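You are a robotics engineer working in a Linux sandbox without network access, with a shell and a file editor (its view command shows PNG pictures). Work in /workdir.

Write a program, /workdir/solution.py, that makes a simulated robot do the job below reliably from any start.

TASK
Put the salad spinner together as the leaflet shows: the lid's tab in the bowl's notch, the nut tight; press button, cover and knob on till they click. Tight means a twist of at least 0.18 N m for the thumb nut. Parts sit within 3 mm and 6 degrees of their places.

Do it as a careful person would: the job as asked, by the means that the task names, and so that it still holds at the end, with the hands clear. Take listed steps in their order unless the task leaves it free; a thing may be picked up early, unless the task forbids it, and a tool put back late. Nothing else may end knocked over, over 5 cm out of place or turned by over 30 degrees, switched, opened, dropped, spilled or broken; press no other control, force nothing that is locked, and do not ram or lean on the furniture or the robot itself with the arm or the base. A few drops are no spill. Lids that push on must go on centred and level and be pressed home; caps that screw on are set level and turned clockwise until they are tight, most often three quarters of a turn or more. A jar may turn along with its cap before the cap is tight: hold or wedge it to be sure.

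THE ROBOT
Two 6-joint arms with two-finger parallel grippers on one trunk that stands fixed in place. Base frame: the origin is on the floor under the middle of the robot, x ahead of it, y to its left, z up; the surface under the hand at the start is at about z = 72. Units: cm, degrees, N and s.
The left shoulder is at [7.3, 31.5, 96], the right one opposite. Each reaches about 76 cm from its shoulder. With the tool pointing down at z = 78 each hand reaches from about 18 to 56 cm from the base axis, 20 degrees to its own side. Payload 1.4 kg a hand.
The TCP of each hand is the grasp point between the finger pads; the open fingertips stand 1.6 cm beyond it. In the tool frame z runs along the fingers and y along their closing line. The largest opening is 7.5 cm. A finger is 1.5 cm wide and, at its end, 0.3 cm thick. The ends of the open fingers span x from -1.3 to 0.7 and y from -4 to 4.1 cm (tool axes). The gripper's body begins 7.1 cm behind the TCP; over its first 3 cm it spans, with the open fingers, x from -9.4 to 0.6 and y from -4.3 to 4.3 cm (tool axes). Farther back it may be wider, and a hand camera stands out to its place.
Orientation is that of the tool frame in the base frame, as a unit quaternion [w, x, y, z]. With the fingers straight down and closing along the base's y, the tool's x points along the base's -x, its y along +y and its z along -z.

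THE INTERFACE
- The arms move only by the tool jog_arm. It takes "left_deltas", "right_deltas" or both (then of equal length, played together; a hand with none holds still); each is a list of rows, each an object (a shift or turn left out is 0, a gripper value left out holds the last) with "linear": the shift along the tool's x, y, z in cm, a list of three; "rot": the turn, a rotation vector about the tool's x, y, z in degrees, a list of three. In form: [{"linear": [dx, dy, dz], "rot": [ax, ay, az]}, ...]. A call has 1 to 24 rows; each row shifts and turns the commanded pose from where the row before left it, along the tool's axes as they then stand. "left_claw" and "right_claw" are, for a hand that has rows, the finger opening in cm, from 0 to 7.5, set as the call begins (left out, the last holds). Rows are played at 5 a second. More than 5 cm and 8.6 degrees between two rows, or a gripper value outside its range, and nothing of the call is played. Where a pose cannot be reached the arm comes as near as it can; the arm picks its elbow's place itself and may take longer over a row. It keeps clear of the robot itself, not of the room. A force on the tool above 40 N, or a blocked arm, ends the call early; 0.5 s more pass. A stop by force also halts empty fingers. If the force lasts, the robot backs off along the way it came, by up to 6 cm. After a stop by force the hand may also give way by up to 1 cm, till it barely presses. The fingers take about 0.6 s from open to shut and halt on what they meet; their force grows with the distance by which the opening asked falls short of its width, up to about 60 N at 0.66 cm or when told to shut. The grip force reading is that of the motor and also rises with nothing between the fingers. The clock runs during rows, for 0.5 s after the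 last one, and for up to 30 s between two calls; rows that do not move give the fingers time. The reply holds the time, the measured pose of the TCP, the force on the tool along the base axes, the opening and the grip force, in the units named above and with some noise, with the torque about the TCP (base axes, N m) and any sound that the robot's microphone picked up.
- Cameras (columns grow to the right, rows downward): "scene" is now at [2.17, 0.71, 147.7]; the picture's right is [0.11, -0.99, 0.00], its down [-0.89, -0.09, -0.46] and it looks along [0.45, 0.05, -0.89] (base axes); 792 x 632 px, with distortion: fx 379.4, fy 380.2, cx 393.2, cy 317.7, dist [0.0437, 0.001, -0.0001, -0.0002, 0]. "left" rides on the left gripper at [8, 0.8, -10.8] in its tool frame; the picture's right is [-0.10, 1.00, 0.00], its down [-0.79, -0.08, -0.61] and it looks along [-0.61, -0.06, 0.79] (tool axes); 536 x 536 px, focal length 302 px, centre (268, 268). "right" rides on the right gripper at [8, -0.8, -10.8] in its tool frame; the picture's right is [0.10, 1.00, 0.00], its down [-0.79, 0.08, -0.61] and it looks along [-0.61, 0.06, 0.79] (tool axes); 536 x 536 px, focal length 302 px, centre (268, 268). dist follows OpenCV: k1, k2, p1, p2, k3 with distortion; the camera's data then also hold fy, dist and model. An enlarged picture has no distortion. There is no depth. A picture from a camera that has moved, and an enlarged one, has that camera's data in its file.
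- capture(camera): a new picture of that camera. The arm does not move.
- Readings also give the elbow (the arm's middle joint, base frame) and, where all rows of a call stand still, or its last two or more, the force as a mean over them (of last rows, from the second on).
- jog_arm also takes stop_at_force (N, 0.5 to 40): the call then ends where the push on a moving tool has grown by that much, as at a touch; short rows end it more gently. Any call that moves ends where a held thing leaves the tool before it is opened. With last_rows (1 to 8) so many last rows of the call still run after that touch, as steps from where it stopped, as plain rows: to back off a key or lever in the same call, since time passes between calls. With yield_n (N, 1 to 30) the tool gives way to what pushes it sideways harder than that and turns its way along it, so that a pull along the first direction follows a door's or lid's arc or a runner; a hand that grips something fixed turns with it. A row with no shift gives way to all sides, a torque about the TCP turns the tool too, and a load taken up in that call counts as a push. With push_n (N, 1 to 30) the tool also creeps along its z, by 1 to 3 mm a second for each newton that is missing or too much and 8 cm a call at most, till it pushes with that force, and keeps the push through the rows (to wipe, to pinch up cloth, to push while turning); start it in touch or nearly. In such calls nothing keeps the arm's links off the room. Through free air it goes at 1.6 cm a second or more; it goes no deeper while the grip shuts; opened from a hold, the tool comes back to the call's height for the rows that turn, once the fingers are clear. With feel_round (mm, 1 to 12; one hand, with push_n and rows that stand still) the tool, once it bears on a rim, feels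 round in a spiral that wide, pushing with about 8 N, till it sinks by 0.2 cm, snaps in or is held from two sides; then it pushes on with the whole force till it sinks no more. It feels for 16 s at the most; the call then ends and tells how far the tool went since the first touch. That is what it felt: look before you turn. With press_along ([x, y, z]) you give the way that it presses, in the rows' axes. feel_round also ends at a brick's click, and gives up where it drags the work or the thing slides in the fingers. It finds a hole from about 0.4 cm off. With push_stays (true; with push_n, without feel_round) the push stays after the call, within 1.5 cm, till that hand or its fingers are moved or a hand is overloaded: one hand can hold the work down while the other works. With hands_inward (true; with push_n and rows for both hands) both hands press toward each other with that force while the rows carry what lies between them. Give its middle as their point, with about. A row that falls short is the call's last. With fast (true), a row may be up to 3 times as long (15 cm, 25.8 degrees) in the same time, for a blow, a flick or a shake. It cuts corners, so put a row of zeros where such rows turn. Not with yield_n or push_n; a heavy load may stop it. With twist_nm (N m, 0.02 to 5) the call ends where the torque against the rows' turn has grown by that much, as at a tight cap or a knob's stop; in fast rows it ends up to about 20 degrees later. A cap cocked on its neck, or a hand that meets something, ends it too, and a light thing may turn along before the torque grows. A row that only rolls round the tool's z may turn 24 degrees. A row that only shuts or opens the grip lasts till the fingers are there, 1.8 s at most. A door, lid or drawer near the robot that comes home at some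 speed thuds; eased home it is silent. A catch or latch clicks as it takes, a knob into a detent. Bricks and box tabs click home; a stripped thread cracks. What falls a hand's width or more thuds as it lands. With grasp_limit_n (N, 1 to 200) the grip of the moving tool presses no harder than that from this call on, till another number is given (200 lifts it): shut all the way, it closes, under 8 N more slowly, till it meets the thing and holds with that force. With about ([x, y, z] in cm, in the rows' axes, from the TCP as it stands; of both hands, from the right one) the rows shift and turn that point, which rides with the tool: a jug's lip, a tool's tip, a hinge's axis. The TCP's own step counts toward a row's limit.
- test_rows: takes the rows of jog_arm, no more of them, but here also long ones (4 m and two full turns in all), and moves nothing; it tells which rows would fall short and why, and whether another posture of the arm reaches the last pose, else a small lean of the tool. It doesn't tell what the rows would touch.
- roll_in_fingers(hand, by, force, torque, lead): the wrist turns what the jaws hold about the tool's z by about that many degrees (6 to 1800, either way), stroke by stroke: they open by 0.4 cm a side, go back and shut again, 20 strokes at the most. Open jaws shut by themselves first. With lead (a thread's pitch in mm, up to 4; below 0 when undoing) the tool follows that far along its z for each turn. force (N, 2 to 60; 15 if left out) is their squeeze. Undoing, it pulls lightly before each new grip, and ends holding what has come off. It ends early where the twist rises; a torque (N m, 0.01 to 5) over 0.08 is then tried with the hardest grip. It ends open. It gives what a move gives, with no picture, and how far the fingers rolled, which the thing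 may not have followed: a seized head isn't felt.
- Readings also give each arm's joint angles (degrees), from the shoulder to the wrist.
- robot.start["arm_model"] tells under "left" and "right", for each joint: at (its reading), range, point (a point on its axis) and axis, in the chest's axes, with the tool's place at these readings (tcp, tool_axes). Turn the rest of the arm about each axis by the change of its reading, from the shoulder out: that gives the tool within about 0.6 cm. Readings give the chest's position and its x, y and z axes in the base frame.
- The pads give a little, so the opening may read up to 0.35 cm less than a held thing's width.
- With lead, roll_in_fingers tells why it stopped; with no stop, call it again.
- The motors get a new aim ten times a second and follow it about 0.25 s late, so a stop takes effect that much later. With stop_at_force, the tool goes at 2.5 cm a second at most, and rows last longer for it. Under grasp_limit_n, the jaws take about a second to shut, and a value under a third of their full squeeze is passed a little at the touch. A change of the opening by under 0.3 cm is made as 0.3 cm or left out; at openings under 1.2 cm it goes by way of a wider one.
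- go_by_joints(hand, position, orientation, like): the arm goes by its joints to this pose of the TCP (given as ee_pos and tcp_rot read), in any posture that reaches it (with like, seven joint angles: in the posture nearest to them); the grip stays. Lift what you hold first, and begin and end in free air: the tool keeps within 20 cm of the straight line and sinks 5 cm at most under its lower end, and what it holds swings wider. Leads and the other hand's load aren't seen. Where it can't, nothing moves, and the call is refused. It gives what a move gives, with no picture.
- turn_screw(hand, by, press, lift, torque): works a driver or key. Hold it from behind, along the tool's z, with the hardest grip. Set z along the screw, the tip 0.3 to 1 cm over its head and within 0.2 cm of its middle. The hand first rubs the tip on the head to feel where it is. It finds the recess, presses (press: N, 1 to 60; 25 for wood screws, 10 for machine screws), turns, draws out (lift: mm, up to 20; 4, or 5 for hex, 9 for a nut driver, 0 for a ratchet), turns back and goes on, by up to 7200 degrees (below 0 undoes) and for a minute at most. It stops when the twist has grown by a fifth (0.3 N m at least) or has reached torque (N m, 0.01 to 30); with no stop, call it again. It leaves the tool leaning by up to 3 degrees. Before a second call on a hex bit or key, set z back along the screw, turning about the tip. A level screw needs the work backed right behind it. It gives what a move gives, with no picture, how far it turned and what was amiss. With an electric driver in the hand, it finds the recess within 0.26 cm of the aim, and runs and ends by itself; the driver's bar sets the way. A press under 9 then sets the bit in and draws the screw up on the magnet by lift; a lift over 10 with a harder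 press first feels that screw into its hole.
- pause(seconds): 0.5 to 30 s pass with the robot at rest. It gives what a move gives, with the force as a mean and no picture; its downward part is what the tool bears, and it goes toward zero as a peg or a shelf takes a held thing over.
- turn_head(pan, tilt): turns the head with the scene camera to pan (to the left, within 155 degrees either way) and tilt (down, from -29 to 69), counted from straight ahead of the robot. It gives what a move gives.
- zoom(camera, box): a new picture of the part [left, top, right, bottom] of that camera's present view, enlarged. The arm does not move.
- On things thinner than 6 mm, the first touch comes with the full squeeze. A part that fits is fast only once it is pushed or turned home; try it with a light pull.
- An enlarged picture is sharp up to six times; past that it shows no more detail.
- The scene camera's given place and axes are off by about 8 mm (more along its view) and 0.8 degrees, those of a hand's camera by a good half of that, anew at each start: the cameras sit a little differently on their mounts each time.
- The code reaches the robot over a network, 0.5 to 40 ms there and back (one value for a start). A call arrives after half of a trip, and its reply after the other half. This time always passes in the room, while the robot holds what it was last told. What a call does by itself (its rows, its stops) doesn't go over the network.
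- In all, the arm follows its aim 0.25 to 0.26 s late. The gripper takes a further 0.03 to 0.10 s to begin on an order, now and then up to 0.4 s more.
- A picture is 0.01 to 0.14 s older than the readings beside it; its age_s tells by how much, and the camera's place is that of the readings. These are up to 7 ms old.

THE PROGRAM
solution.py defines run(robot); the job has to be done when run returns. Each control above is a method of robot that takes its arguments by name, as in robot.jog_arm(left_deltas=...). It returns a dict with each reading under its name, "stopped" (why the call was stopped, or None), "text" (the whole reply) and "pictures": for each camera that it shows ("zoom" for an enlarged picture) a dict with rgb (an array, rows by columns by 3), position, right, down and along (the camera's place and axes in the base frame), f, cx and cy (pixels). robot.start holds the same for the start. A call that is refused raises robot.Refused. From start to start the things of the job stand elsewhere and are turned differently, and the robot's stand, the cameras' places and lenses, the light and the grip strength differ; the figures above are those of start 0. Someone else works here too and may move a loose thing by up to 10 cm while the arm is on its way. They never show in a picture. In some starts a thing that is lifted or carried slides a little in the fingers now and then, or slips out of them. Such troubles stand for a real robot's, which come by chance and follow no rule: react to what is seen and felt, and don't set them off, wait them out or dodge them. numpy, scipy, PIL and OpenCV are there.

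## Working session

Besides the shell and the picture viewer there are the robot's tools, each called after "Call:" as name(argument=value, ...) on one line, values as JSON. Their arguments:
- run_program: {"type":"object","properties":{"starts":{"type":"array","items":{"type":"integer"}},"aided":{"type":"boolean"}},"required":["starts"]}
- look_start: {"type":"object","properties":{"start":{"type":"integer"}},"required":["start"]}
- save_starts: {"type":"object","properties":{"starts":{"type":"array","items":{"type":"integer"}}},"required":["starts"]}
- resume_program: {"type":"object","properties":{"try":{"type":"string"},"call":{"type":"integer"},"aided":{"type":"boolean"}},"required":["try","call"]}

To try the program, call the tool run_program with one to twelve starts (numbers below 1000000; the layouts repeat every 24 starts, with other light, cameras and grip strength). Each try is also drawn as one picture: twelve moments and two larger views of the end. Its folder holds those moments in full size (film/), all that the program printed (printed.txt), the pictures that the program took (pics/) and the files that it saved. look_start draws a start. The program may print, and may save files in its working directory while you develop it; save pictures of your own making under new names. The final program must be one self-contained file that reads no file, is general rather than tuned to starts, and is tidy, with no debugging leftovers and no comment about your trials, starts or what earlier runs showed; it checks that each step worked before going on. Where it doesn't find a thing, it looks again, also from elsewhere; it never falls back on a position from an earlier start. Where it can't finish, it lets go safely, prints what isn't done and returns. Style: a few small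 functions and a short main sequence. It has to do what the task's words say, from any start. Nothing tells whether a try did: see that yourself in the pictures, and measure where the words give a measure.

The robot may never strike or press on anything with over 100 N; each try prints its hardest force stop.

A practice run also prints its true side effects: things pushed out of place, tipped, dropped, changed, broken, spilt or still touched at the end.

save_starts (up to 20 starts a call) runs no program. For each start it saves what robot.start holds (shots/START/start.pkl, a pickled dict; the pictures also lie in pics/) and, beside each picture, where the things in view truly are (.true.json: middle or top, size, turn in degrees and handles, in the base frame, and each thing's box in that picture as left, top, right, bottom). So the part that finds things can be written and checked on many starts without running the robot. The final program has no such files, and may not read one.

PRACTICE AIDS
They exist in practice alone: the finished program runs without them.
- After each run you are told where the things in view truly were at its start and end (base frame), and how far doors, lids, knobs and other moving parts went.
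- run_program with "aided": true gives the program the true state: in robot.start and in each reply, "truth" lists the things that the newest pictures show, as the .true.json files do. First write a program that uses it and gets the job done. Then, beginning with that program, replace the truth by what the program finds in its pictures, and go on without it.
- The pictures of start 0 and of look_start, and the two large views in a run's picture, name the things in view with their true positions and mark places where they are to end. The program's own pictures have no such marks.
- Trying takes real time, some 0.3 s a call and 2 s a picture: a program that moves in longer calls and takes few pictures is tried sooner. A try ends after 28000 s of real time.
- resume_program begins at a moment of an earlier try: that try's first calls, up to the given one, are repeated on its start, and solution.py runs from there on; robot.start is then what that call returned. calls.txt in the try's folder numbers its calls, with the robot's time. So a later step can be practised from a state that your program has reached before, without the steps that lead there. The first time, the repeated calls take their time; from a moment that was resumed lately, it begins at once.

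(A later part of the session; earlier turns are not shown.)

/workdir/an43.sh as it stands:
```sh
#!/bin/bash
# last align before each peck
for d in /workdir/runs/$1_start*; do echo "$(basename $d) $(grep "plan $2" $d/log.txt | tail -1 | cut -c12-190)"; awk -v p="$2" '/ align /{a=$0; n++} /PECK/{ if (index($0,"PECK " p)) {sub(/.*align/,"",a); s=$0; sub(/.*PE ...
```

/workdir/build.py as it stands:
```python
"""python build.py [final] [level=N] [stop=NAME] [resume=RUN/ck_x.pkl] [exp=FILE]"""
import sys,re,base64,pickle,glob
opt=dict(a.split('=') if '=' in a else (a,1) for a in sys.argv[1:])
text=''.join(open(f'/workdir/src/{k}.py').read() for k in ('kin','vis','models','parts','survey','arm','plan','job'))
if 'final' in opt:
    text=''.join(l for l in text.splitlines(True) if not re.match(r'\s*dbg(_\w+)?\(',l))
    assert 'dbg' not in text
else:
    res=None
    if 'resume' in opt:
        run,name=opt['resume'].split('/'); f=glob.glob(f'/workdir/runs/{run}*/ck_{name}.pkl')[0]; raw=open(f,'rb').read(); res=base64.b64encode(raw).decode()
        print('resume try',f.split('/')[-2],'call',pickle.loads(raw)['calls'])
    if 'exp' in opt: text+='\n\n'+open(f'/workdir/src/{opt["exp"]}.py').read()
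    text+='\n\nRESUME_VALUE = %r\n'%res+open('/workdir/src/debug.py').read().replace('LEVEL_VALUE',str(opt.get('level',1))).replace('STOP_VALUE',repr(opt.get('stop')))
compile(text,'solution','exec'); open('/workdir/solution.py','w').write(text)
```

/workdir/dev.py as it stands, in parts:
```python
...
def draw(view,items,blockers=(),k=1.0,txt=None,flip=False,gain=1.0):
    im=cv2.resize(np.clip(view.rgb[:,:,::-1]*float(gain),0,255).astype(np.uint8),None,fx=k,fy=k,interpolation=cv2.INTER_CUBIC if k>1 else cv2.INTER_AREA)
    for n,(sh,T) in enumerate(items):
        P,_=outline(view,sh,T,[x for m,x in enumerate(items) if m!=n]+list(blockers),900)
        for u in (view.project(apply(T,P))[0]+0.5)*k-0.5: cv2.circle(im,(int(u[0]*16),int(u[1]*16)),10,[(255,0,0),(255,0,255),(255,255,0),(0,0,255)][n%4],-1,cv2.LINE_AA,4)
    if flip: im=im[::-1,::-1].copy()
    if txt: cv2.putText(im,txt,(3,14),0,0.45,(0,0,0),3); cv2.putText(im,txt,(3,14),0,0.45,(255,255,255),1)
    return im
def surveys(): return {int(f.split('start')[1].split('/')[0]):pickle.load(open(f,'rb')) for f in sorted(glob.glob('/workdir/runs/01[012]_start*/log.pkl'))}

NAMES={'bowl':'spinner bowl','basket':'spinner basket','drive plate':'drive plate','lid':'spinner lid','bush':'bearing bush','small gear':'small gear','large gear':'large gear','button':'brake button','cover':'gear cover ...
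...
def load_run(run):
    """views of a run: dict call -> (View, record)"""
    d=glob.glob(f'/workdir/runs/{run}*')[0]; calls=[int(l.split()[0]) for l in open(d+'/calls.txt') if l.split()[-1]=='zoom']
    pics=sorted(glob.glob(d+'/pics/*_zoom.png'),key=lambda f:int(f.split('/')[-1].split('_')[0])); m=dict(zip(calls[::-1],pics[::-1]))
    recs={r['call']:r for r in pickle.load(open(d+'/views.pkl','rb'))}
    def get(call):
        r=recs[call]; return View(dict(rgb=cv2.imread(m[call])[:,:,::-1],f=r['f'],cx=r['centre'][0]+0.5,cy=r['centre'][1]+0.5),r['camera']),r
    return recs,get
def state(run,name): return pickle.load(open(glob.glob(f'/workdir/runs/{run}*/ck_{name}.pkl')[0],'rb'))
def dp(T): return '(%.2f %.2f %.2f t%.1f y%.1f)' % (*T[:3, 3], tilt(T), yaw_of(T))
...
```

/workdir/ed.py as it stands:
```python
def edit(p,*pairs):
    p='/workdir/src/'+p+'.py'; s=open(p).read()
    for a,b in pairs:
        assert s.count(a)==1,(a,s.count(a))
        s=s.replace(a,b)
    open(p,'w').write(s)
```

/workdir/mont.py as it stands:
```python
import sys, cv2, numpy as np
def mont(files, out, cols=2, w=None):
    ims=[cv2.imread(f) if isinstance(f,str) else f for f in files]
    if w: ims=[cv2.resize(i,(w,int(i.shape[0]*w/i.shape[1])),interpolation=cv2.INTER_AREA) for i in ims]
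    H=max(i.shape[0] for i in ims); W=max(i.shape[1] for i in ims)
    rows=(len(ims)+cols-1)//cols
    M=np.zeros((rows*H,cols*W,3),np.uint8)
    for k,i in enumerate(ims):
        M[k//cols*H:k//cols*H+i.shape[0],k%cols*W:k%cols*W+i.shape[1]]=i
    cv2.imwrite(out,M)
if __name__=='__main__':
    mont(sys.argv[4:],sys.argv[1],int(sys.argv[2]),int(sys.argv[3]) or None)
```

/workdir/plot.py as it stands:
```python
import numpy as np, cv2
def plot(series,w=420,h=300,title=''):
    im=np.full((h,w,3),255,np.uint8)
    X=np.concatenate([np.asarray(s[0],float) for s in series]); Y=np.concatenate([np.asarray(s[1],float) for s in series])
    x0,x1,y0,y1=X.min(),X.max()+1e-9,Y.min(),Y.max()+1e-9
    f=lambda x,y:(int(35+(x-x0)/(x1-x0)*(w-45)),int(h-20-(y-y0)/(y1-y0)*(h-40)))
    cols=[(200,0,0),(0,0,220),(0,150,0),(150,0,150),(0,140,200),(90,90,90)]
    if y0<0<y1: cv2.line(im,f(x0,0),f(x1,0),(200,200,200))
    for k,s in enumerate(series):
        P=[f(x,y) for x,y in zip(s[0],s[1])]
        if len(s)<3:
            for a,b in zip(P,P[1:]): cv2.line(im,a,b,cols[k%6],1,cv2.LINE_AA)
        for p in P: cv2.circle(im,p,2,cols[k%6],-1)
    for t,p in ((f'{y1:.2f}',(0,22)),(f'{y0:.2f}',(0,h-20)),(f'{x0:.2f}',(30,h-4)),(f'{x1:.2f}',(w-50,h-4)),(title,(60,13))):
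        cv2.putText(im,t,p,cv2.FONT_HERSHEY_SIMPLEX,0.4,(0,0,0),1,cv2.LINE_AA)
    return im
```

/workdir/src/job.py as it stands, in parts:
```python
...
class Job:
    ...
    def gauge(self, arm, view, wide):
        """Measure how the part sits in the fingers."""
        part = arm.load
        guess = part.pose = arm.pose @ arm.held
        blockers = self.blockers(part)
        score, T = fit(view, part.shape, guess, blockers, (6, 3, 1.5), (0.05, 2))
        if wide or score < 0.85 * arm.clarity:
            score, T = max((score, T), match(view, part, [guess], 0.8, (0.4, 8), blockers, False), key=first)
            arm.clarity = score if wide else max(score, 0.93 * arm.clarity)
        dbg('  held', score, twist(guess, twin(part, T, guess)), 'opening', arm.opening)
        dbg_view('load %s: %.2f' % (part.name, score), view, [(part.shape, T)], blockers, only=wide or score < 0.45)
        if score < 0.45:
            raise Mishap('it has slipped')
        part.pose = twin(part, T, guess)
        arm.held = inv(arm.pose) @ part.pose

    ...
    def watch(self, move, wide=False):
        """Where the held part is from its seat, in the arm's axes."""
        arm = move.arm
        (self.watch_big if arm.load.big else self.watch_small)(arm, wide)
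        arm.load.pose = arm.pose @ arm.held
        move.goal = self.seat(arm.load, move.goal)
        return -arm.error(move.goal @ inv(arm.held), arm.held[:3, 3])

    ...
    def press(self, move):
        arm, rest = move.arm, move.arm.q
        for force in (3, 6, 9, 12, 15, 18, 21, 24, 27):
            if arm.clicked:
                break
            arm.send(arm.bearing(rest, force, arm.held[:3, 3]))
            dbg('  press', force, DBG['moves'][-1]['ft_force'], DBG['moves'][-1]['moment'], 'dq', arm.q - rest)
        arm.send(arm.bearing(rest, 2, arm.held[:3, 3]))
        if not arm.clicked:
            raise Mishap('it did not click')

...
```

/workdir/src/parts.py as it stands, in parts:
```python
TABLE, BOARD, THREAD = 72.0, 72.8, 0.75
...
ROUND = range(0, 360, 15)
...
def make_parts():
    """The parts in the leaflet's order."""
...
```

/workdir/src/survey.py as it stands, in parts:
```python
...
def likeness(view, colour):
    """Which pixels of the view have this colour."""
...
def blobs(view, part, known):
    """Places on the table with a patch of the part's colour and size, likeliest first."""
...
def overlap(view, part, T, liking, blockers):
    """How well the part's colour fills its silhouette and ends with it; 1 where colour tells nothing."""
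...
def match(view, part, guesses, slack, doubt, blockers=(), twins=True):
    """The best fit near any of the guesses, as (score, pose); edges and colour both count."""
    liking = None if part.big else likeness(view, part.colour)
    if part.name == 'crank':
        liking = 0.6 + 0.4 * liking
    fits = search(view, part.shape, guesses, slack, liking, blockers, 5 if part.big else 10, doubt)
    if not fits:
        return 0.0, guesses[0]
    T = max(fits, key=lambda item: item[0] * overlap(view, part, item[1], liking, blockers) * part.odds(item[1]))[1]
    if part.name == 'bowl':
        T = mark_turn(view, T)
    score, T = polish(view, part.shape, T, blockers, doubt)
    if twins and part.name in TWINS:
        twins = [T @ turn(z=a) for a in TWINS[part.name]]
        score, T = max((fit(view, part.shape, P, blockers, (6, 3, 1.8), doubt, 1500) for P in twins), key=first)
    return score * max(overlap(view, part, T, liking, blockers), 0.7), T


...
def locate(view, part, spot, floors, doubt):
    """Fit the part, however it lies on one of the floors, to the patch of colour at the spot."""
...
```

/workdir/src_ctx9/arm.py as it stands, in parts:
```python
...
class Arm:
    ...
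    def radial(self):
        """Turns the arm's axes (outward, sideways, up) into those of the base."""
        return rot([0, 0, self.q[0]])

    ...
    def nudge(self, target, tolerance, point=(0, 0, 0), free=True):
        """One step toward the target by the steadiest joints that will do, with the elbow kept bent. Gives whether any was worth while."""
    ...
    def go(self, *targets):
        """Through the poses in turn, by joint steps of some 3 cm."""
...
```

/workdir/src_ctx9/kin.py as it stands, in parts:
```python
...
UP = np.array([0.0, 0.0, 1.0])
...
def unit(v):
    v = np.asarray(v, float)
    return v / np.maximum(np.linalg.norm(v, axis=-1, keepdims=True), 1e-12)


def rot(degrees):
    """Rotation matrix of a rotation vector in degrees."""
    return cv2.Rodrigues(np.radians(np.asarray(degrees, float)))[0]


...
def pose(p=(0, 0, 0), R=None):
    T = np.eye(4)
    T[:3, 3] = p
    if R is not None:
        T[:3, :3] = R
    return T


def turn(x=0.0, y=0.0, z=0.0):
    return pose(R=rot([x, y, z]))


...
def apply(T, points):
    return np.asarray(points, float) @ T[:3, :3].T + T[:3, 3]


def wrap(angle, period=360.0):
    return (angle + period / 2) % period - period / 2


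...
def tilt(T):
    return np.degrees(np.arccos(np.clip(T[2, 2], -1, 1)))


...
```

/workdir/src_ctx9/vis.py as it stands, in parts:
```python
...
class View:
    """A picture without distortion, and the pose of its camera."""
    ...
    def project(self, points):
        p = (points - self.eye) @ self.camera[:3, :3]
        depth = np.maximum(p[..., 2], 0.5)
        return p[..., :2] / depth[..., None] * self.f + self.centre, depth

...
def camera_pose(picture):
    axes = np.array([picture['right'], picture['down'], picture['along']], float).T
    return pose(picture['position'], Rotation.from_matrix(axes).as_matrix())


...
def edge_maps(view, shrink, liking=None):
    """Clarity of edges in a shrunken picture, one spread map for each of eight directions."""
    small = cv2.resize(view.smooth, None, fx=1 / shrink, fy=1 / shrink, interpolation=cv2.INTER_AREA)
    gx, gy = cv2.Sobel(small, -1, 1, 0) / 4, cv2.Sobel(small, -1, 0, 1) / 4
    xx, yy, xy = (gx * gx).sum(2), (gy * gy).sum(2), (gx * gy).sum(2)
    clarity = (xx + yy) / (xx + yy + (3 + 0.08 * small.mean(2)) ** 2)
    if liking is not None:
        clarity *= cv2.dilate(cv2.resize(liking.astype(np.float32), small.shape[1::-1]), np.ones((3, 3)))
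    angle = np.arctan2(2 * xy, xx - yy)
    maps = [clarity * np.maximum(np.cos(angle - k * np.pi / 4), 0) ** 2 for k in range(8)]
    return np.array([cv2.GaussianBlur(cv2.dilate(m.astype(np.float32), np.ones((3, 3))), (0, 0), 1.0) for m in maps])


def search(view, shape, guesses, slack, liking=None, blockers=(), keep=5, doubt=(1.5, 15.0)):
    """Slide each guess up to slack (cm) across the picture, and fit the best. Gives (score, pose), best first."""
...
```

View /workdir/v/a.png

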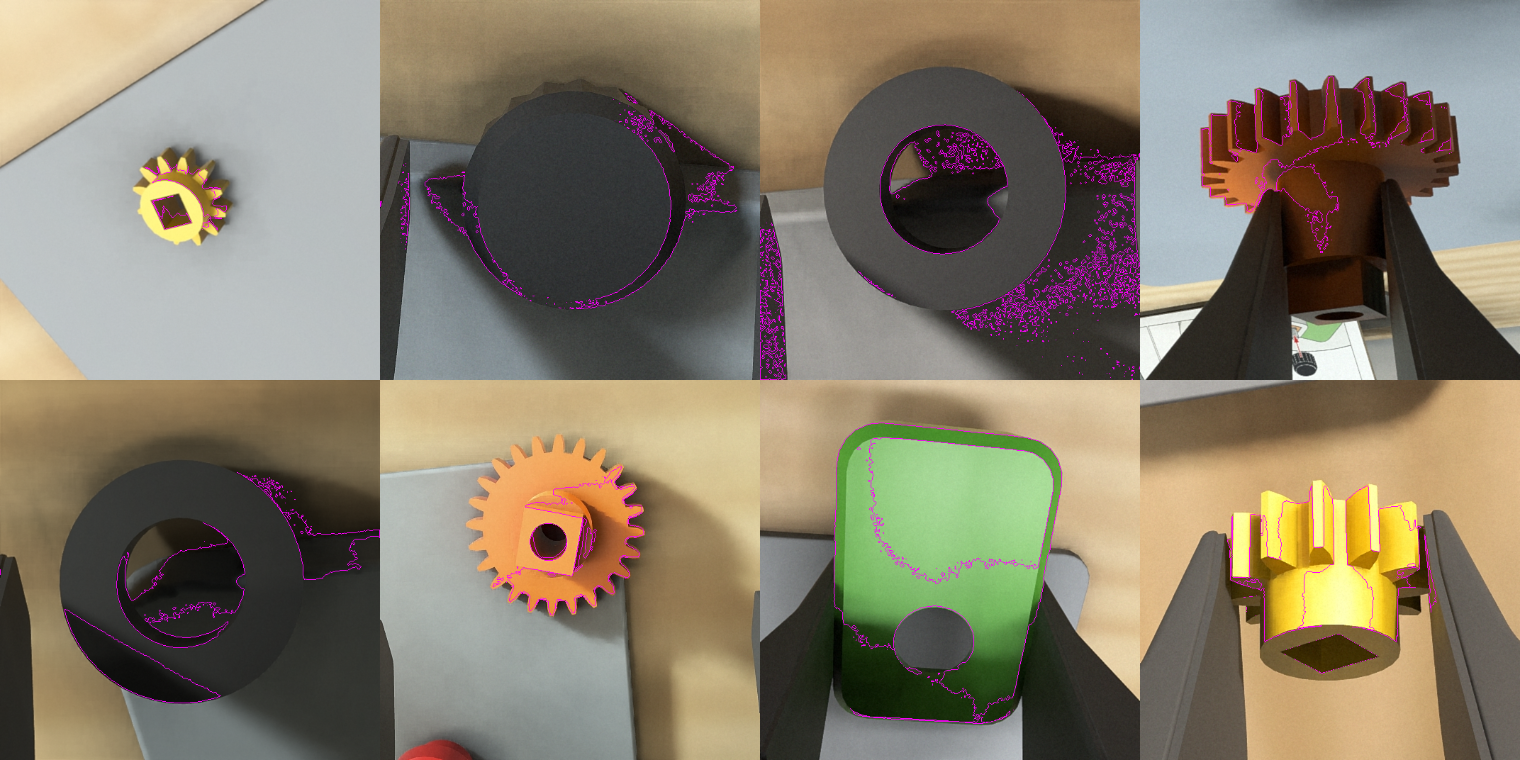

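```bash
cd /workdir && cat an5.py | head -40; python - <<'E'
from ed import edit
edit('survey',
('''    liking = None if part.big else likeness(view, part.colour)
    if part.name == 'crank':
        liking = 0.6 + 0.4 * liking
    fits = search(view, part.shape, guesses, slack, liking, blockers, 5 if part.big else 10, doubt)
''','''    liking = None if part.big else likeness(view, part.colour)
    fits = search(view, part.shape, guesses, slack, liking, blockers, 5 if part.big else 10, doubt)
'''),
("max(overlap(view, part, T, liking, blockers), 0.7)","max(overlap(view, part, T, liking, blockers), 0.8)"))
edit('vis',("        clarity *= cv2.dilate(cv2.resize(liking.astype(np.float32), small.shape[1::-1]), np.ones((3, 3)))\n",
"        clarity *= 0.5 + 0.5 * cv2.dilate(cv2.resize(liking.astype(np.float32), small.shape[1::-1]), np.ones((3, 3)))\n"))
edit('job',
("            score, T = max((score, T), match(view, part, [guess], 0.8, (0.4, 8), blockers, False), key=first)\n",
"            guesses = [guess @ turn(z=a) for a in (range(-12, 13, 6) if part.period else [0])]\n            score, T = max((score, T), match(view, part, guesses, 0.8, (0.4, 8), blockers, False), key=first)\n"),
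("(3, 6, 9, 12, 15, 18, 21, 24, 27)","range(3, 31, 3)"))
E
```

```text
from dev import *
import dev; dev._src('models','parts','survey'); from dev import *
S=surveys(); ims=[]; res={}; keep={}; tm={}
for k in map(int,sys.argv[1:]) if sys.argv[1:] else sorted(S):
    L=S[k]; parts=make_parts(); wide=View(L['table']); known=[]; line=''; C0=wide.camera; corr=np.eye(4)
    for n in ('basket','drive plate','lid','bowl','cover','crank','large gear','small gear','button','knob','bush','nut'):
        p=parts[n]; t0=time.time(); B=blobs(wide,p,known)
        if NAMES[n] not in L['zooms']: line+=f' {n}:nozoom'; continue
        z=L['zooms'][NAMES[n]]; v=View(z,corr@camera_pose(z)); t=L['truth'][NAMES[n]]; c=apply(corr,t['centre'])
        d=[np.linalg.norm((b-c)[:2]) for b in B]
        if not len(B) or min(d)>7: line+=f' {n}:NOBLOB'; continue
        i=int(np.argmin(d)); s,T=locate(v,p,B[i],*((72,(0.15,0.3)) if n=='bowl' else (72.8+{'lid':0.2,'drive plate':0.6}.get(n,0),(2,10)) if p.big else (72.4,(0.3,15)))); p.pose=T; known.append(p); tm.setdefault(n,[]).append(time.time()-t0)
        keep[k,n]=(T,v.camera,s)
        tilt=np.degrees(np.arccos(T[2,2])); et=tilt-t.get('tilt',0); ey=wrap(np.degrees(np.arctan2(T[1,0],T[0,0]))-t.get('yaw',-90),p.period) if p.period else 0
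        if n=='bowl': ey=np.degrees(np.arctan2(T[1,0],T[0,0]))+90
        res.setdefault(n,[]).append([s,i,len(B),abs(et),abs(ey),apply(T,p.shape.points)[:,2].min()])
        if s<0.68 or abs(et)>6 or abs(ey)>6 or i>1: line+=f' | {n} s{s:.2f} i{i} et{et:.0f}/{t.get("tilt",0)} ey{ey:.0f}'
        if s<0.68 or abs(et)>6 or abs(ey)>6:
            u=v.project(apply(T,p.shape.middle))[0].astype(int); h=int(p.shape.radius*v.f/85*1.3); im=np.pad(draw(v,[(p.shape,T)]),((400,400),(400,400),(0,0)))[u[1]-h+400:u[1]+h+400,u[0]-h+400:u[0]+h+400]
            im=cv2.resize(im,(260,260),interpolation=cv2.INTER_CUBIC); cv2.putText(im,f"{k} {n} {s:.2f}",(3,14),0,0.45,(0,0,0),1); ims.append(im)
        if n=='lid':
            up=unit(np.median([q.pose[:3,2] for q in known],axis=0)); R=rot(np.degrees(np.cross(up,UP))); corr=pose(wide.eye,R)@pose(-wide.eye)
            corr=pose([0,0,BOARD-np.median([(corr@q.pose)[2,3]-f for q,f in zip(known,(0,1.02,1.12))])])@corr
            for q in known: q.pose=corr@q.pose
            wide=View(L['table'],corr@C0)
            0 and ' feet '+str(np.array([q.pose[2,3] for q in known]))+' tilt '+str(np.array([np.degrees(np.arccos(min(1,q.pose[2,2]))) for q in known]))
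    print(k,line)
for n,r in res.items(): print(n,np.min(r,0)[0].round(2),end='; ')
if ims: mont(ims[:24],'v/a.png',6)
pickle.dump(keep,open(f'v/keep{sys.argv[1]}.pkl','wb'))
```

```bash
cd /workdir && cat > an47.py <<'E'
from dev import *
from multiprocessing import Pool
S=surveys()
def one(k):
    L=S[k]; parts=make_parts(); wide=View(L['table']); known=[]; line=''; C0=wide.camera; corr=np.eye(4); res={}
    for n in ('basket','drive plate','lid','bowl','cover','crank','large gear','small gear','button','knob','bush','nut'):
        p=parts[n]; B=blobs(wide,p,known)
        if NAMES[n] not in L['zooms']: line+=f' {n}:nozoom'; continue
        z=L['zooms'][NAMES[n]]; v=View(z,corr@camera_pose(z)); t=L['truth'][NAMES[n]]; c=apply(corr,t['centre'])
        d=[np.linalg.norm((b-c)[:2]) for b in B]
        if not len(B) or min(d)>7: line+=f' {n}:NOBLOB'; continue
        i=int(np.argmin(d)); s,T=locate(v,p,B[i],*(((72,),(0.15,0.3)) if n=='bowl' else ((71.5,73,74.5),(2,10)) if p.big else ((72.4,),(0.5,15)))); p.pose=T; known.append(p)
        et=tilt(T)-t.get('tilt',0); ey=wrap(np.degrees(np.arctan2(T[1,0],T[0,0]))-t.get('yaw',-90),p.period) if p.period else 0
        if n=='bowl': ey=np.degrees(np.arctan2(T[1,0],T[0,0]))+90
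        res[n]=s
        if s<0.72 or abs(et)>6 or abs(ey)>6 or i>1: line+=f' | {n} s{s:.2f} i{i} et{et:.0f}/{t.get("tilt",0)} ey{ey:.0f}'
        if n in ('bush','nut') : # the other black part, and wrong shapes
            o='nut' if n=='bush' else 'bush'; res['x'+n]=-locate(v,parts[o],B[i],(72.4,),(0.5,15))[0]
        if n=='lid':
            up=unit(np.median([q.pose[:3,2] for q in known],axis=0)); R=rot(np.degrees(np.cross(up,UP))); corr=pose(wide.eye,R)@pose(-wide.eye)
            corr=pose([0,0,BOARD-np.median([(corr@q.pose)[2,3]-f for q,f in zip(known,(0,1.02,1.12))])])@corr
            for q in known: q.pose=corr@q.pose
            wide=View(L['table'],corr@C0)
    return k,line,res
if __name__=='__main__':
    R={}
    with Pool(2) as pool:
        for k,line,res in pool.map(one,sorted(S)):
            if line: print(k,line)
            for n,s in res.items(): R.setdefault(n,[]).append(s)
    print({n:round(min(r),2) for n,r in R.items()})
E
time python an47.py
```

```text
0  | bowl s0.77 i7 et0/0 ey1
2  | bowl s0.74 i2 et0/0 ey3
8  | bowl s0.75 i0 et0/0 ey90 | crank s0.89 i2 et1/0 ey-1
9  | bowl s0.76 i3 et0/0 ey1
11  | bowl s0.78 i4 et0/0 ey-1
12  | bowl s0.80 i2 et0/0 ey0 | small gear s0.79 i0 et1/112 ey-29
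19  | bowl s0.76 i2 et0/0 ey-0 | nut s0.87 i2 et-0/29 ey0
20  | bowl s0.76 i2 et0/0 ey0 | nut s0.93 i3 et-0/28 ey0
22  | bowl s0.81 i2 et0/0 ey0
23  | bowl s0.73 i2 et0/0 ey-1 | small gear s0.70 i0 et0/0 ey-1
{'basket': 0.87, 'drive plate': 0.76, 'lid': 0.78, 'bowl': 0.73, 'cover': 0.84, 'crank': 0.79, 'large gear': 0.76, 'small gear': 0.7, 'button': 0.74, 'knob': 0.82, 'bush': 0.8, 'xbush': -0.57, 'nut': 0.86, 'xnut': -0.52}
real	3m2.304s
user	5m53.750s
sys	0m3.025s
```

```bash
cd /workdir && cat > an48.py <<'E'
from dev import *
S=surveys(); L=S[8]; z=L['zooms'][NAMES['bowl']]; v=View(z); p=make_parts()['bowl']
B=blobs(View(L['table']),p,[]); s,T=locate(v,p,B[0],(72,),(0.15,0.3)); print(s,dp(T))
T=pose(T[:3,3])@turn(z=-90)
x, z = np.mgrid[-1.4:1.41:0.1, 6.5:8.6:0.25].reshape(2, -1)
inside = np.clip(((z - 7.1) * 0.9 / 1.75 - abs(x)) / 0.3 + 0.5, 0, 1)
A=np.arange(-180,180,0.5); uv = v.project(np.array([apply(T@turn(z=a), np.c_[x, x ** 2 / 19 - 9.6, z]) for a in A]))[0].astype(np.float32)
G=likeness(v,'green'); green = cv2.remap(G.astype(np.float32), uv[..., 0], uv[..., 1], cv2.INTER_LINEAR)
r=green @ (inside / inside.sum() - 1.5 * (1 - inside) / (1 - inside).sum()); print(A[r.argmax()],r.max())
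im=draw(v,[(p.shape,T)]); cs,_=cv2.findContours(G.astype(np.uint8),cv2.RETR_LIST,cv2.CHAIN_APPROX_NONE); cv2.drawContours(im,cs,-1,(255,0,255),1)
cv2.imwrite('v/a.png',im)
E
python an48.py
```

```text
0.7386000562709992 (55.80 -11.71 73.13 t0.6 y-90.8)
-0.5 0.8303483833498453
```

View /workdir/v/a.png

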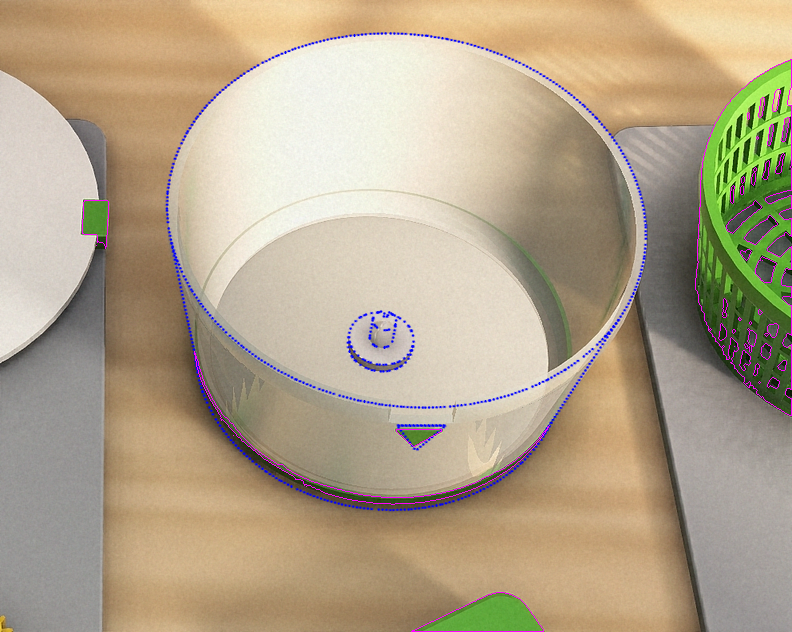

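```bash
cd /workdir && python - <<'E'
from ed import edit
edit('survey',
('''    poses = [T @ turn(z=a) for a in np.arange(-180, 180, 0.2)]
    uv = view.project(np.array([apply(P, np.c_[x, x ** 2 / 19 - 9.6, z]) for P in poses]))[0].astype(np.float32)
''','''    spins, lifts = np.mgrid[-180:180:0.2, -0.75:0.8:0.25].reshape(2, -1, 1)
    angles = np.radians(spins) + x / 9.6
    uv = view.project(apply(T, np.dstack([9.6 * np.sin(angles), -9.6 * np.cos(angles), z + lifts])))[0].astype(np.float32)
'''),
("    return poses[response.argmax()] if response.max() > 0.35 else T","    return T @ turn(z=spins[response.argmax(), 0]) if response.max() > 0.35 else T"))
E
cat > an49.py <<'E'
from dev import *
def resp(view,T):
    x, z = np.mgrid[-1.4:1.41:0.1, 6.5:8.6:0.25].reshape(2, -1)
    inside = np.clip(((z - 7.1) * 0.9 / 1.75 - abs(x)) / 0.3 + 0.5, 0, 1)
    spins, lifts = np.mgrid[-180:180:0.2, -0.75:0.8:0.25].reshape(2, -1, 1)
    angles = np.radians(spins) + x / 9.6
    uv = view.project(apply(T, np.dstack([9.6 * np.sin(angles), -9.6 * np.cos(angles), z + lifts])))[0].astype(np.float32)
    green = cv2.remap(likeness(view, 'green').astype(np.float32), uv[..., 0], uv[..., 1], cv2.INTER_LINEAR)
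    return spins[:,0],lifts[:,0],green @ (inside / inside.sum() - 1.5 * (1 - inside) / (1 - inside).sum())
for d in sorted(glob.glob('runs/05[01]_start*')):
    run=d[5:]; recs,get=load_run(run); B=state(run,'survey')['parts']['bowl']['pose']; line=run[4:]
    B=pose(B[:3,3])@turn(z=-90); n=0
    for c,r in recs.items():
        if r['name'].startswith(('find bowl','track basket','track drive')) and n<3:
            n+=1; v,r=get(c); T=r['items'][0][1]; Q=B.copy(); Q[:2,3]=T[:2,3]
            t0=time.time(); A,H,R=resp(v,Q); near=abs(A)<10; k=np.argmax(np.where(near,R,-9)); j=np.argmax(np.where(near,-9,R))
            line+=' | %s %.1f h%.2f %.2f false %.0f %.2f'%(r['name'][5:9],A[k],H[k],R[k],A[j],R[j])
    print(line,'%.1fs'%(time.time()-t0))
E
python an49.py; python - <<'E'
import an47
print(an47.one(8)[:2])
E
```

```text
start28 | bowl -0.4 h0.25 0.85 false -180 0.00 |  bas 0.6 h0.00 0.84 false -180 0.00 |  dri 1.0 h0.25 0.84 false -180 0.00 0.3s
start29 | bowl 0.4 h0.25 0.84 false -180 0.00 |  bas 2.8 h0.00 0.85 false -180 0.00 |  dri 2.6 h0.25 0.84 false -180 0.00 0.6s
start31 | bowl -0.8 h0.25 0.84 false -180 0.00 |  bas 0.6 h0.00 0.83 false -180 0.00 |  dri 0.2 h0.25 0.83 false -180 0.00 0.4s
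start34 | bowl 0.8 h0.25 0.70 false -180 0.00 |  bas 2.0 h0.00 0.80 false -180 0.00 |  dri 1.4 h0.25 0.78 false -180 0.00 0.4s
start25 | bowl -0.2 h0.25 0.84 false -180 0.00 |  bas 1.4 h0.00 0.85 false -180 0.00 |  dri 0.6 h0.00 0.82 false -180 0.00 0.5s
start30 | bowl -0.6 h0.25 0.83 false -180 0.00 |  bas 0.8 h0.00 0.83 false -180 0.00 |  dri 0.8 h0.00 0.85 false -180 0.00 0.3s
start32 | bowl -0.6 h0.25 0.84 false -180 0.00 |  bas -1.2 h0.00 0.82 false -180 0.00 |  dri -0.6 h0.00 0.84 false -180 0.00 0.4s
start33 | bowl 0.0 h0.25 0.83 false -180 0.00 |  bas 0.6 h0.25 0.84 false -180 0.00 |  dri 0.6 h0.00 0.84 false -180 0.00 0.3s
start35 | bowl 0.4 h0.25 0.84 false -180 0.00 |  bas 1.4 h0.00 0.83 false -180 0.00 |  dri 0.2 h0.00 0.84 false -180 0.00 0.4s
start36 | bowl 0.8 h0.25 0.83 false -180 0.00 |  bas 0.0 h0.25 0.81 false -180 0.00 |  dri -0.2 h-0.25 0.83 false -180 0.00 0.3s
start37 | bowl -0.8 h0.25 0.84 false -180 0.00 |  bas -0.8 h0.00 0.83 false -180 0.00 |  dri -1.2 h0.00 0.85 false -180 0.00 0.4s
start38 | bowl -1.0 h0.25 0.83 false -180 0.00 |  bas -1.0 h0.25 0.83 false -180 0.00 |  dri -1.0 h0.50 0.83 false -180 0.00 0.4s
start39 | bowl -0.2 h0.25 0.84 false -180 0.00 |  bas 0.6 h0.25 0.83 false -36 0.07 |  dri 0.8 h0.00 0.84 false -36 0.09 0.4s
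start40 | bowl 1.2 h0.25 0.84 false -180 0.00 |  bas 2.4 h0.25 0.82 false -180 0.00 |  dri 2.2 h0.00 0.83 false -180 0.00 0.4s
start53 | bowl 1.0 h0.25 0.85 false -180 0.00 |  bas 0.8 h0.25 0.84 false -180 0.00 |  dri 1.0 h0.00 0.84 false -180 0.00 0.4s
start55 | bowl -0.2 h0.25 0.83 false -180 0.00 |  bas 0.8 h0.00 0.83 false -40 0.42 |  dri 0.8 h0.00 0.81 false -40 0.44 0.7s
(8, ' | crank s0.89 i2 et1/0 ey-1')
```

```bash
cd /workdir && python - <<'E'
from ed import edit
edit('survey',("response.max() > 0.35","response.max() > 0.55"))
edit('plan',
("        rests = np.where(tilts < 45, 0, part.lying[0] if part.lying and part.period < 360 else 0)\n","        rests = np.where((tilts < 45) | (part.name == 'crank'), 0, part.lying[0])\n"),
("        sway = np.where(rests, 21, part.sway)\n","        toppling = np.where(slack < np.where(rests, 21, SWAY.get(part.name, 21)), np.minimum((slack / 14) ** 2, 0.5 + slack / 12), np.inf)\n"),
("np.where(slack < sway, 2.25 * (slack / sway) ** 2, np.inf)","toppling"))
edit('parts',("        self.sway = 36 if name in ('bush', 'small gear', 'nut') else 21\n",""),
("ROUND = range(0, 360, 15)\n","# Tilts from which the squat parts right themselves when let go.\nSWAY = {'bush': 36, 'small gear': 38, 'large gear': 42, 'crank': 70, 'nut': 36}\nROUND = range(0, 360, 15)\n"),
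("(17,), (120,), [((0, 0, 1.4), ROUND, 2.04), ((0, 0, 1.9), ROUND, 2.04)],","(17,), (120,),\n             [((0, 0, 1.4), ROUND, 2.04), ((0, 0, 1.9), ROUND, 2.04), ((0, 0, 0.45), ROUND, 4.85)],"))
edit('job',
('''        limits = np.array([max(tolerance, 0.08), tolerance,''','''        # A hand that leans outward slides outward as it bears down, so it starts a little inward.
        lean = np.clip((arm.pose[:3, 2] @ arm.radial())[0] / 0.3, 0, 1)
        limits = np.array([max(tolerance, 0.08 * lean), tolerance,'''),
("0.35 * slope - 0.04, aside","0.35 * slope - 0.04 * lean, aside"),
('''            if np.all(np.abs(miss) < 1.3 * limits) or not arm.nudge(target, limits, point):
''','''            off = np.abs(miss) > 1.3 * limits
            if not off.any() or not arm.nudge(target, np.maximum(limits, 0.25 * off[3:5].any()), point):
'''))
E
(python an42.py 'large gear' 120 42.6 33.5;python an42.py 'cover' 180 42.6 -23.5; python an42.py 'crank' 163 42.6 -23.5; python an42.py 'small gear' 113 42.6 53.5) 2>&1; sed -i 's/Pool(4)/Pool(2)/' an23.py; python an23.py | cut -c1-220
```

```text
large gear t120.0 a0  10s l-9/-9 t120(inf 14.2)>r52/-40 t30(inf 7.1)>l40/40 t0:0.2
large gear t120.0 a90   4s l-37/49 t35(inf 7.9)>r40/40 t0:0.3
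large gear t120.0 a180   3s l50/-30 t40(inf 6.9)>l29/29 t0:0.0
large gear t120.0 a270   3s l-29/50 t40(inf 8.8)>l40/40 t0:0.2
cover t180.0 a0   1s r-20/50 t110(inf 8.4)>l-40/50 t0:4.3
crank t163.0 a0   1s --
crank t163.0 a90   1s l53/-49 t60(inf 11.7)>r45/-40 t5(8 3.8)>l45/45 t0:0.9
crank t163.0 a180   1s r53/-49 t60(inf 10.6)>r46/-40 t5(inf 6.4)>l40/40 t0:0.9
crank t163.0 a270   1s r48/-50 t65(inf 14.2)>r46/-40 t5(inf 6.4)>l40/40 t0:0.9
small gear t113.0 a0  14s l2/0 t115(inf 12.8)>r48/-40 t25(inf 6.7)>l40/40 t0:0.3
small gear t113.0 a90  14s l-8/-9 t115(inf 13.1)>r47/-40 t25(inf 6.7)>l40/40 t0:0.3
small gear t113.0 a180   6s l38/-39 t35(inf 7.6)>l25/25 t0:0.1
small gear t113.0 a270   7s l38/-39 t35(inf 8.5)>l25/25 t0:0.1
 0 y  8   2s basket=r40/40:0.2 cover=l45/45:5.8 knob=l42/-40(9)>r39/40:0.0
 1 y  3   3s basket=r35/35:0.1 cover=l50/50:5.5 crank=r0/0(7)>l45/45:0.9 knob=l47/-40(inf)>r40/40:0.0
 2 y  3   5s basket=r35/35:0.1 bush=l2/-29(6)>l29/29:0.3 cover=l10/10(inf)>r50/50:4.9 crank=r0/0(3)>r29/29:0.6 knob=l-2/0(8)>l-36/50:0.4
 3 y -2   3s basket=r29/29:0.1 smallg=l5/-19(12)>l35/35:0.1 cover=r-35/-35:6.5 crank=r0/0(6)>r25/25:0.8 knob=l43/-40(inf)>r40/40:0.1
 4 y -7   2s basket=r25/25:0.0 cover=r-19/-19:5.7 knob=l18/19(inf)>l-30/54:1.2
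 5 y  3   4s basket=r35/35:0.1 bush=l5/-29(6)>l29/29:0.3 cover=l50/50:5.6 crank=r19/0(8)>l45/45:0.9 knob=l21/-20(4)>l-36/50:1.4
 6 y -2   2s basket=r29/29:0.1 cover=r-30/-35:5.7 crank=r25/25:2.8 knob=l45/-40(inf)>r39/40:0.1
 7 y-12   2s basket=r19/19:0.0 cover=r-17/-14:5.0 nut=r21/-10(5)>r25/25:0.0 knob=l38/40(inf)>r-41/45:1.0
 8 y-12   3s basket=r19/19:0.0 lid=l40/40:2.9 largeg=l0/0(4)>r19/19:0.0 cover=l40/40(inf)>r-24/-25:4.8 knob=l38/40(inf)>r-41/45:1.0
 9 y  8   2s basket=r40/40:0.2 cover=l45/45:5.1 crank=r0/0(inf)>l40/40:1.2 knob=l19/19(inf)>l-36/50:0.5
10 y -2   6s basket=r30/29:0.0 bush=l-3/-29(inf)>l35/35:0.3 button=l-30/50(inf)>l-33/40:0.1 cover=l9/0(11)>r50/50:4.1 crank=r0/0(4)>r25/25:0.5 knob=l45/-40(inf)>r39/40:0.1
11 y -2   3s basket=r30/29:0.1 cover=r-5/0(7)>r50/50:4.0 crank=r0/0(6)>r25/25:0.8 knob=l-37/50:2.8
12 y  8  19s basket=r40/40:0.2 smallg=l-25/-19(inf)>l48/-30(inf)>l24/25:0.3 cover=l-35/-35:5.9 crank=r0/0(15)>l35/35:0.7 knob=l20/-19(inf)>l-36/50:1.4
13 y -2   3s basket=r29/29:0.0 cover=l33/29(7)>r50/50:4.6 crank=r0/0(4)>r25/25:0.8 nut=r31/0(6)>r29/29:0.0 knob=l17/19(inf)>l-36/50:0.4
14 y-12   1s basket=r19/19:0.0 cover=r-17/-25:4.0 knob=l38/40(inf)>r-41/45:1.0
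15 y-12   5s basket=r19/19:0.0 bush=l11/-29(4)>r40/40:0.6 largeg=l0/0(4)>r20/19:0.0 button=l-34/50(inf)>l-33/40:0.1 cover=r-26/-25:4.9 crank=r0/0(5)>r19/19:1.0 knob=l42/40(inf)>r-41/45:1.0
16 y  3   2s basket=r35/35:0.1 cover=l13/10(7)>l50/50:4.2 knob=l-13/-9(4)>l-36/50:0.4
17 y -2   2s basket=r25/25:0.1 cover=r3/0(7)>r50/50:4.0 nut=r24/-10(6)>r30/29:0.0 knob=l43/-40(inf)>r40/40:0.1
18 y -2   4s basket=r29/29:0.0 smallg=l18/-19(12)>l35/35:0.1 cover=r45/45:5.9 crank=r10/0(5)>r25/25:0.6 knob=l46/-40(inf)>r39/40:0.1
19 y -7   4s basket=r25/25:0.0 lid=l50/50:2.2 bush=l34/10(inf)>l40/40:0.3 cover=r-19/-19(6)>r45/45:3.8 crank=r0/0(6)>r19/19:0.8 nut=r18/-10(5)>r25/25:0.0 knob=l20/19(inf)>l-30/54:1.2
20 y -7   2s basket=r25/25:0.0 drivep=r55/55:3.4 cover=r-40/-40:7.8 nut=r17/-10(5)>r25/25:0.0 knob=l-32/54:3.4
21 y  8   3s basket=r40/40:0.2 cover=r-13/-10(7)>l44/45:4.4 crank=r0/0(9)>r35/35:1.1 knob=l25/-19(5)>l-36/50:1.4
22 y  3   3s basket=r35/35:0.1 cover=r50/50:5.2 nut=r16/-10(7)>r35/35:0.0 knob=l40/40(18)>r-36/50:0.4
23 y  3   4s basket=r35/35:0.1 bush=l1/-29(6)>l29/29:0.3 cover=r35/29(inf)>l49/50:4.8 crank=r0/0(7)>r29/29:1.1 knob=l21/40(7)>r-36/50:0.4
```

```bash
cd /workdir && python - <<'E'
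from ed import edit
edit('job',("        for _ in range(9):\n            self.watch(move)","        for step in range(10):\n            self.watch(move)"),
("            if not off.any() or not arm.nudge(target, np.maximum(limits, 0.25 * off[3:5].any()), point):\n",
 "            # Only the jerky joints can take out a tilt, so the position must give way for that.\n            leeway = 0.25 if step < 6 and off[3:5].any() else 0\n            if not off.any() or not arm.nudge(target, np.maximum(limits, leeway), point):\n"))
E
python build.py
```

```text
(no output)
```

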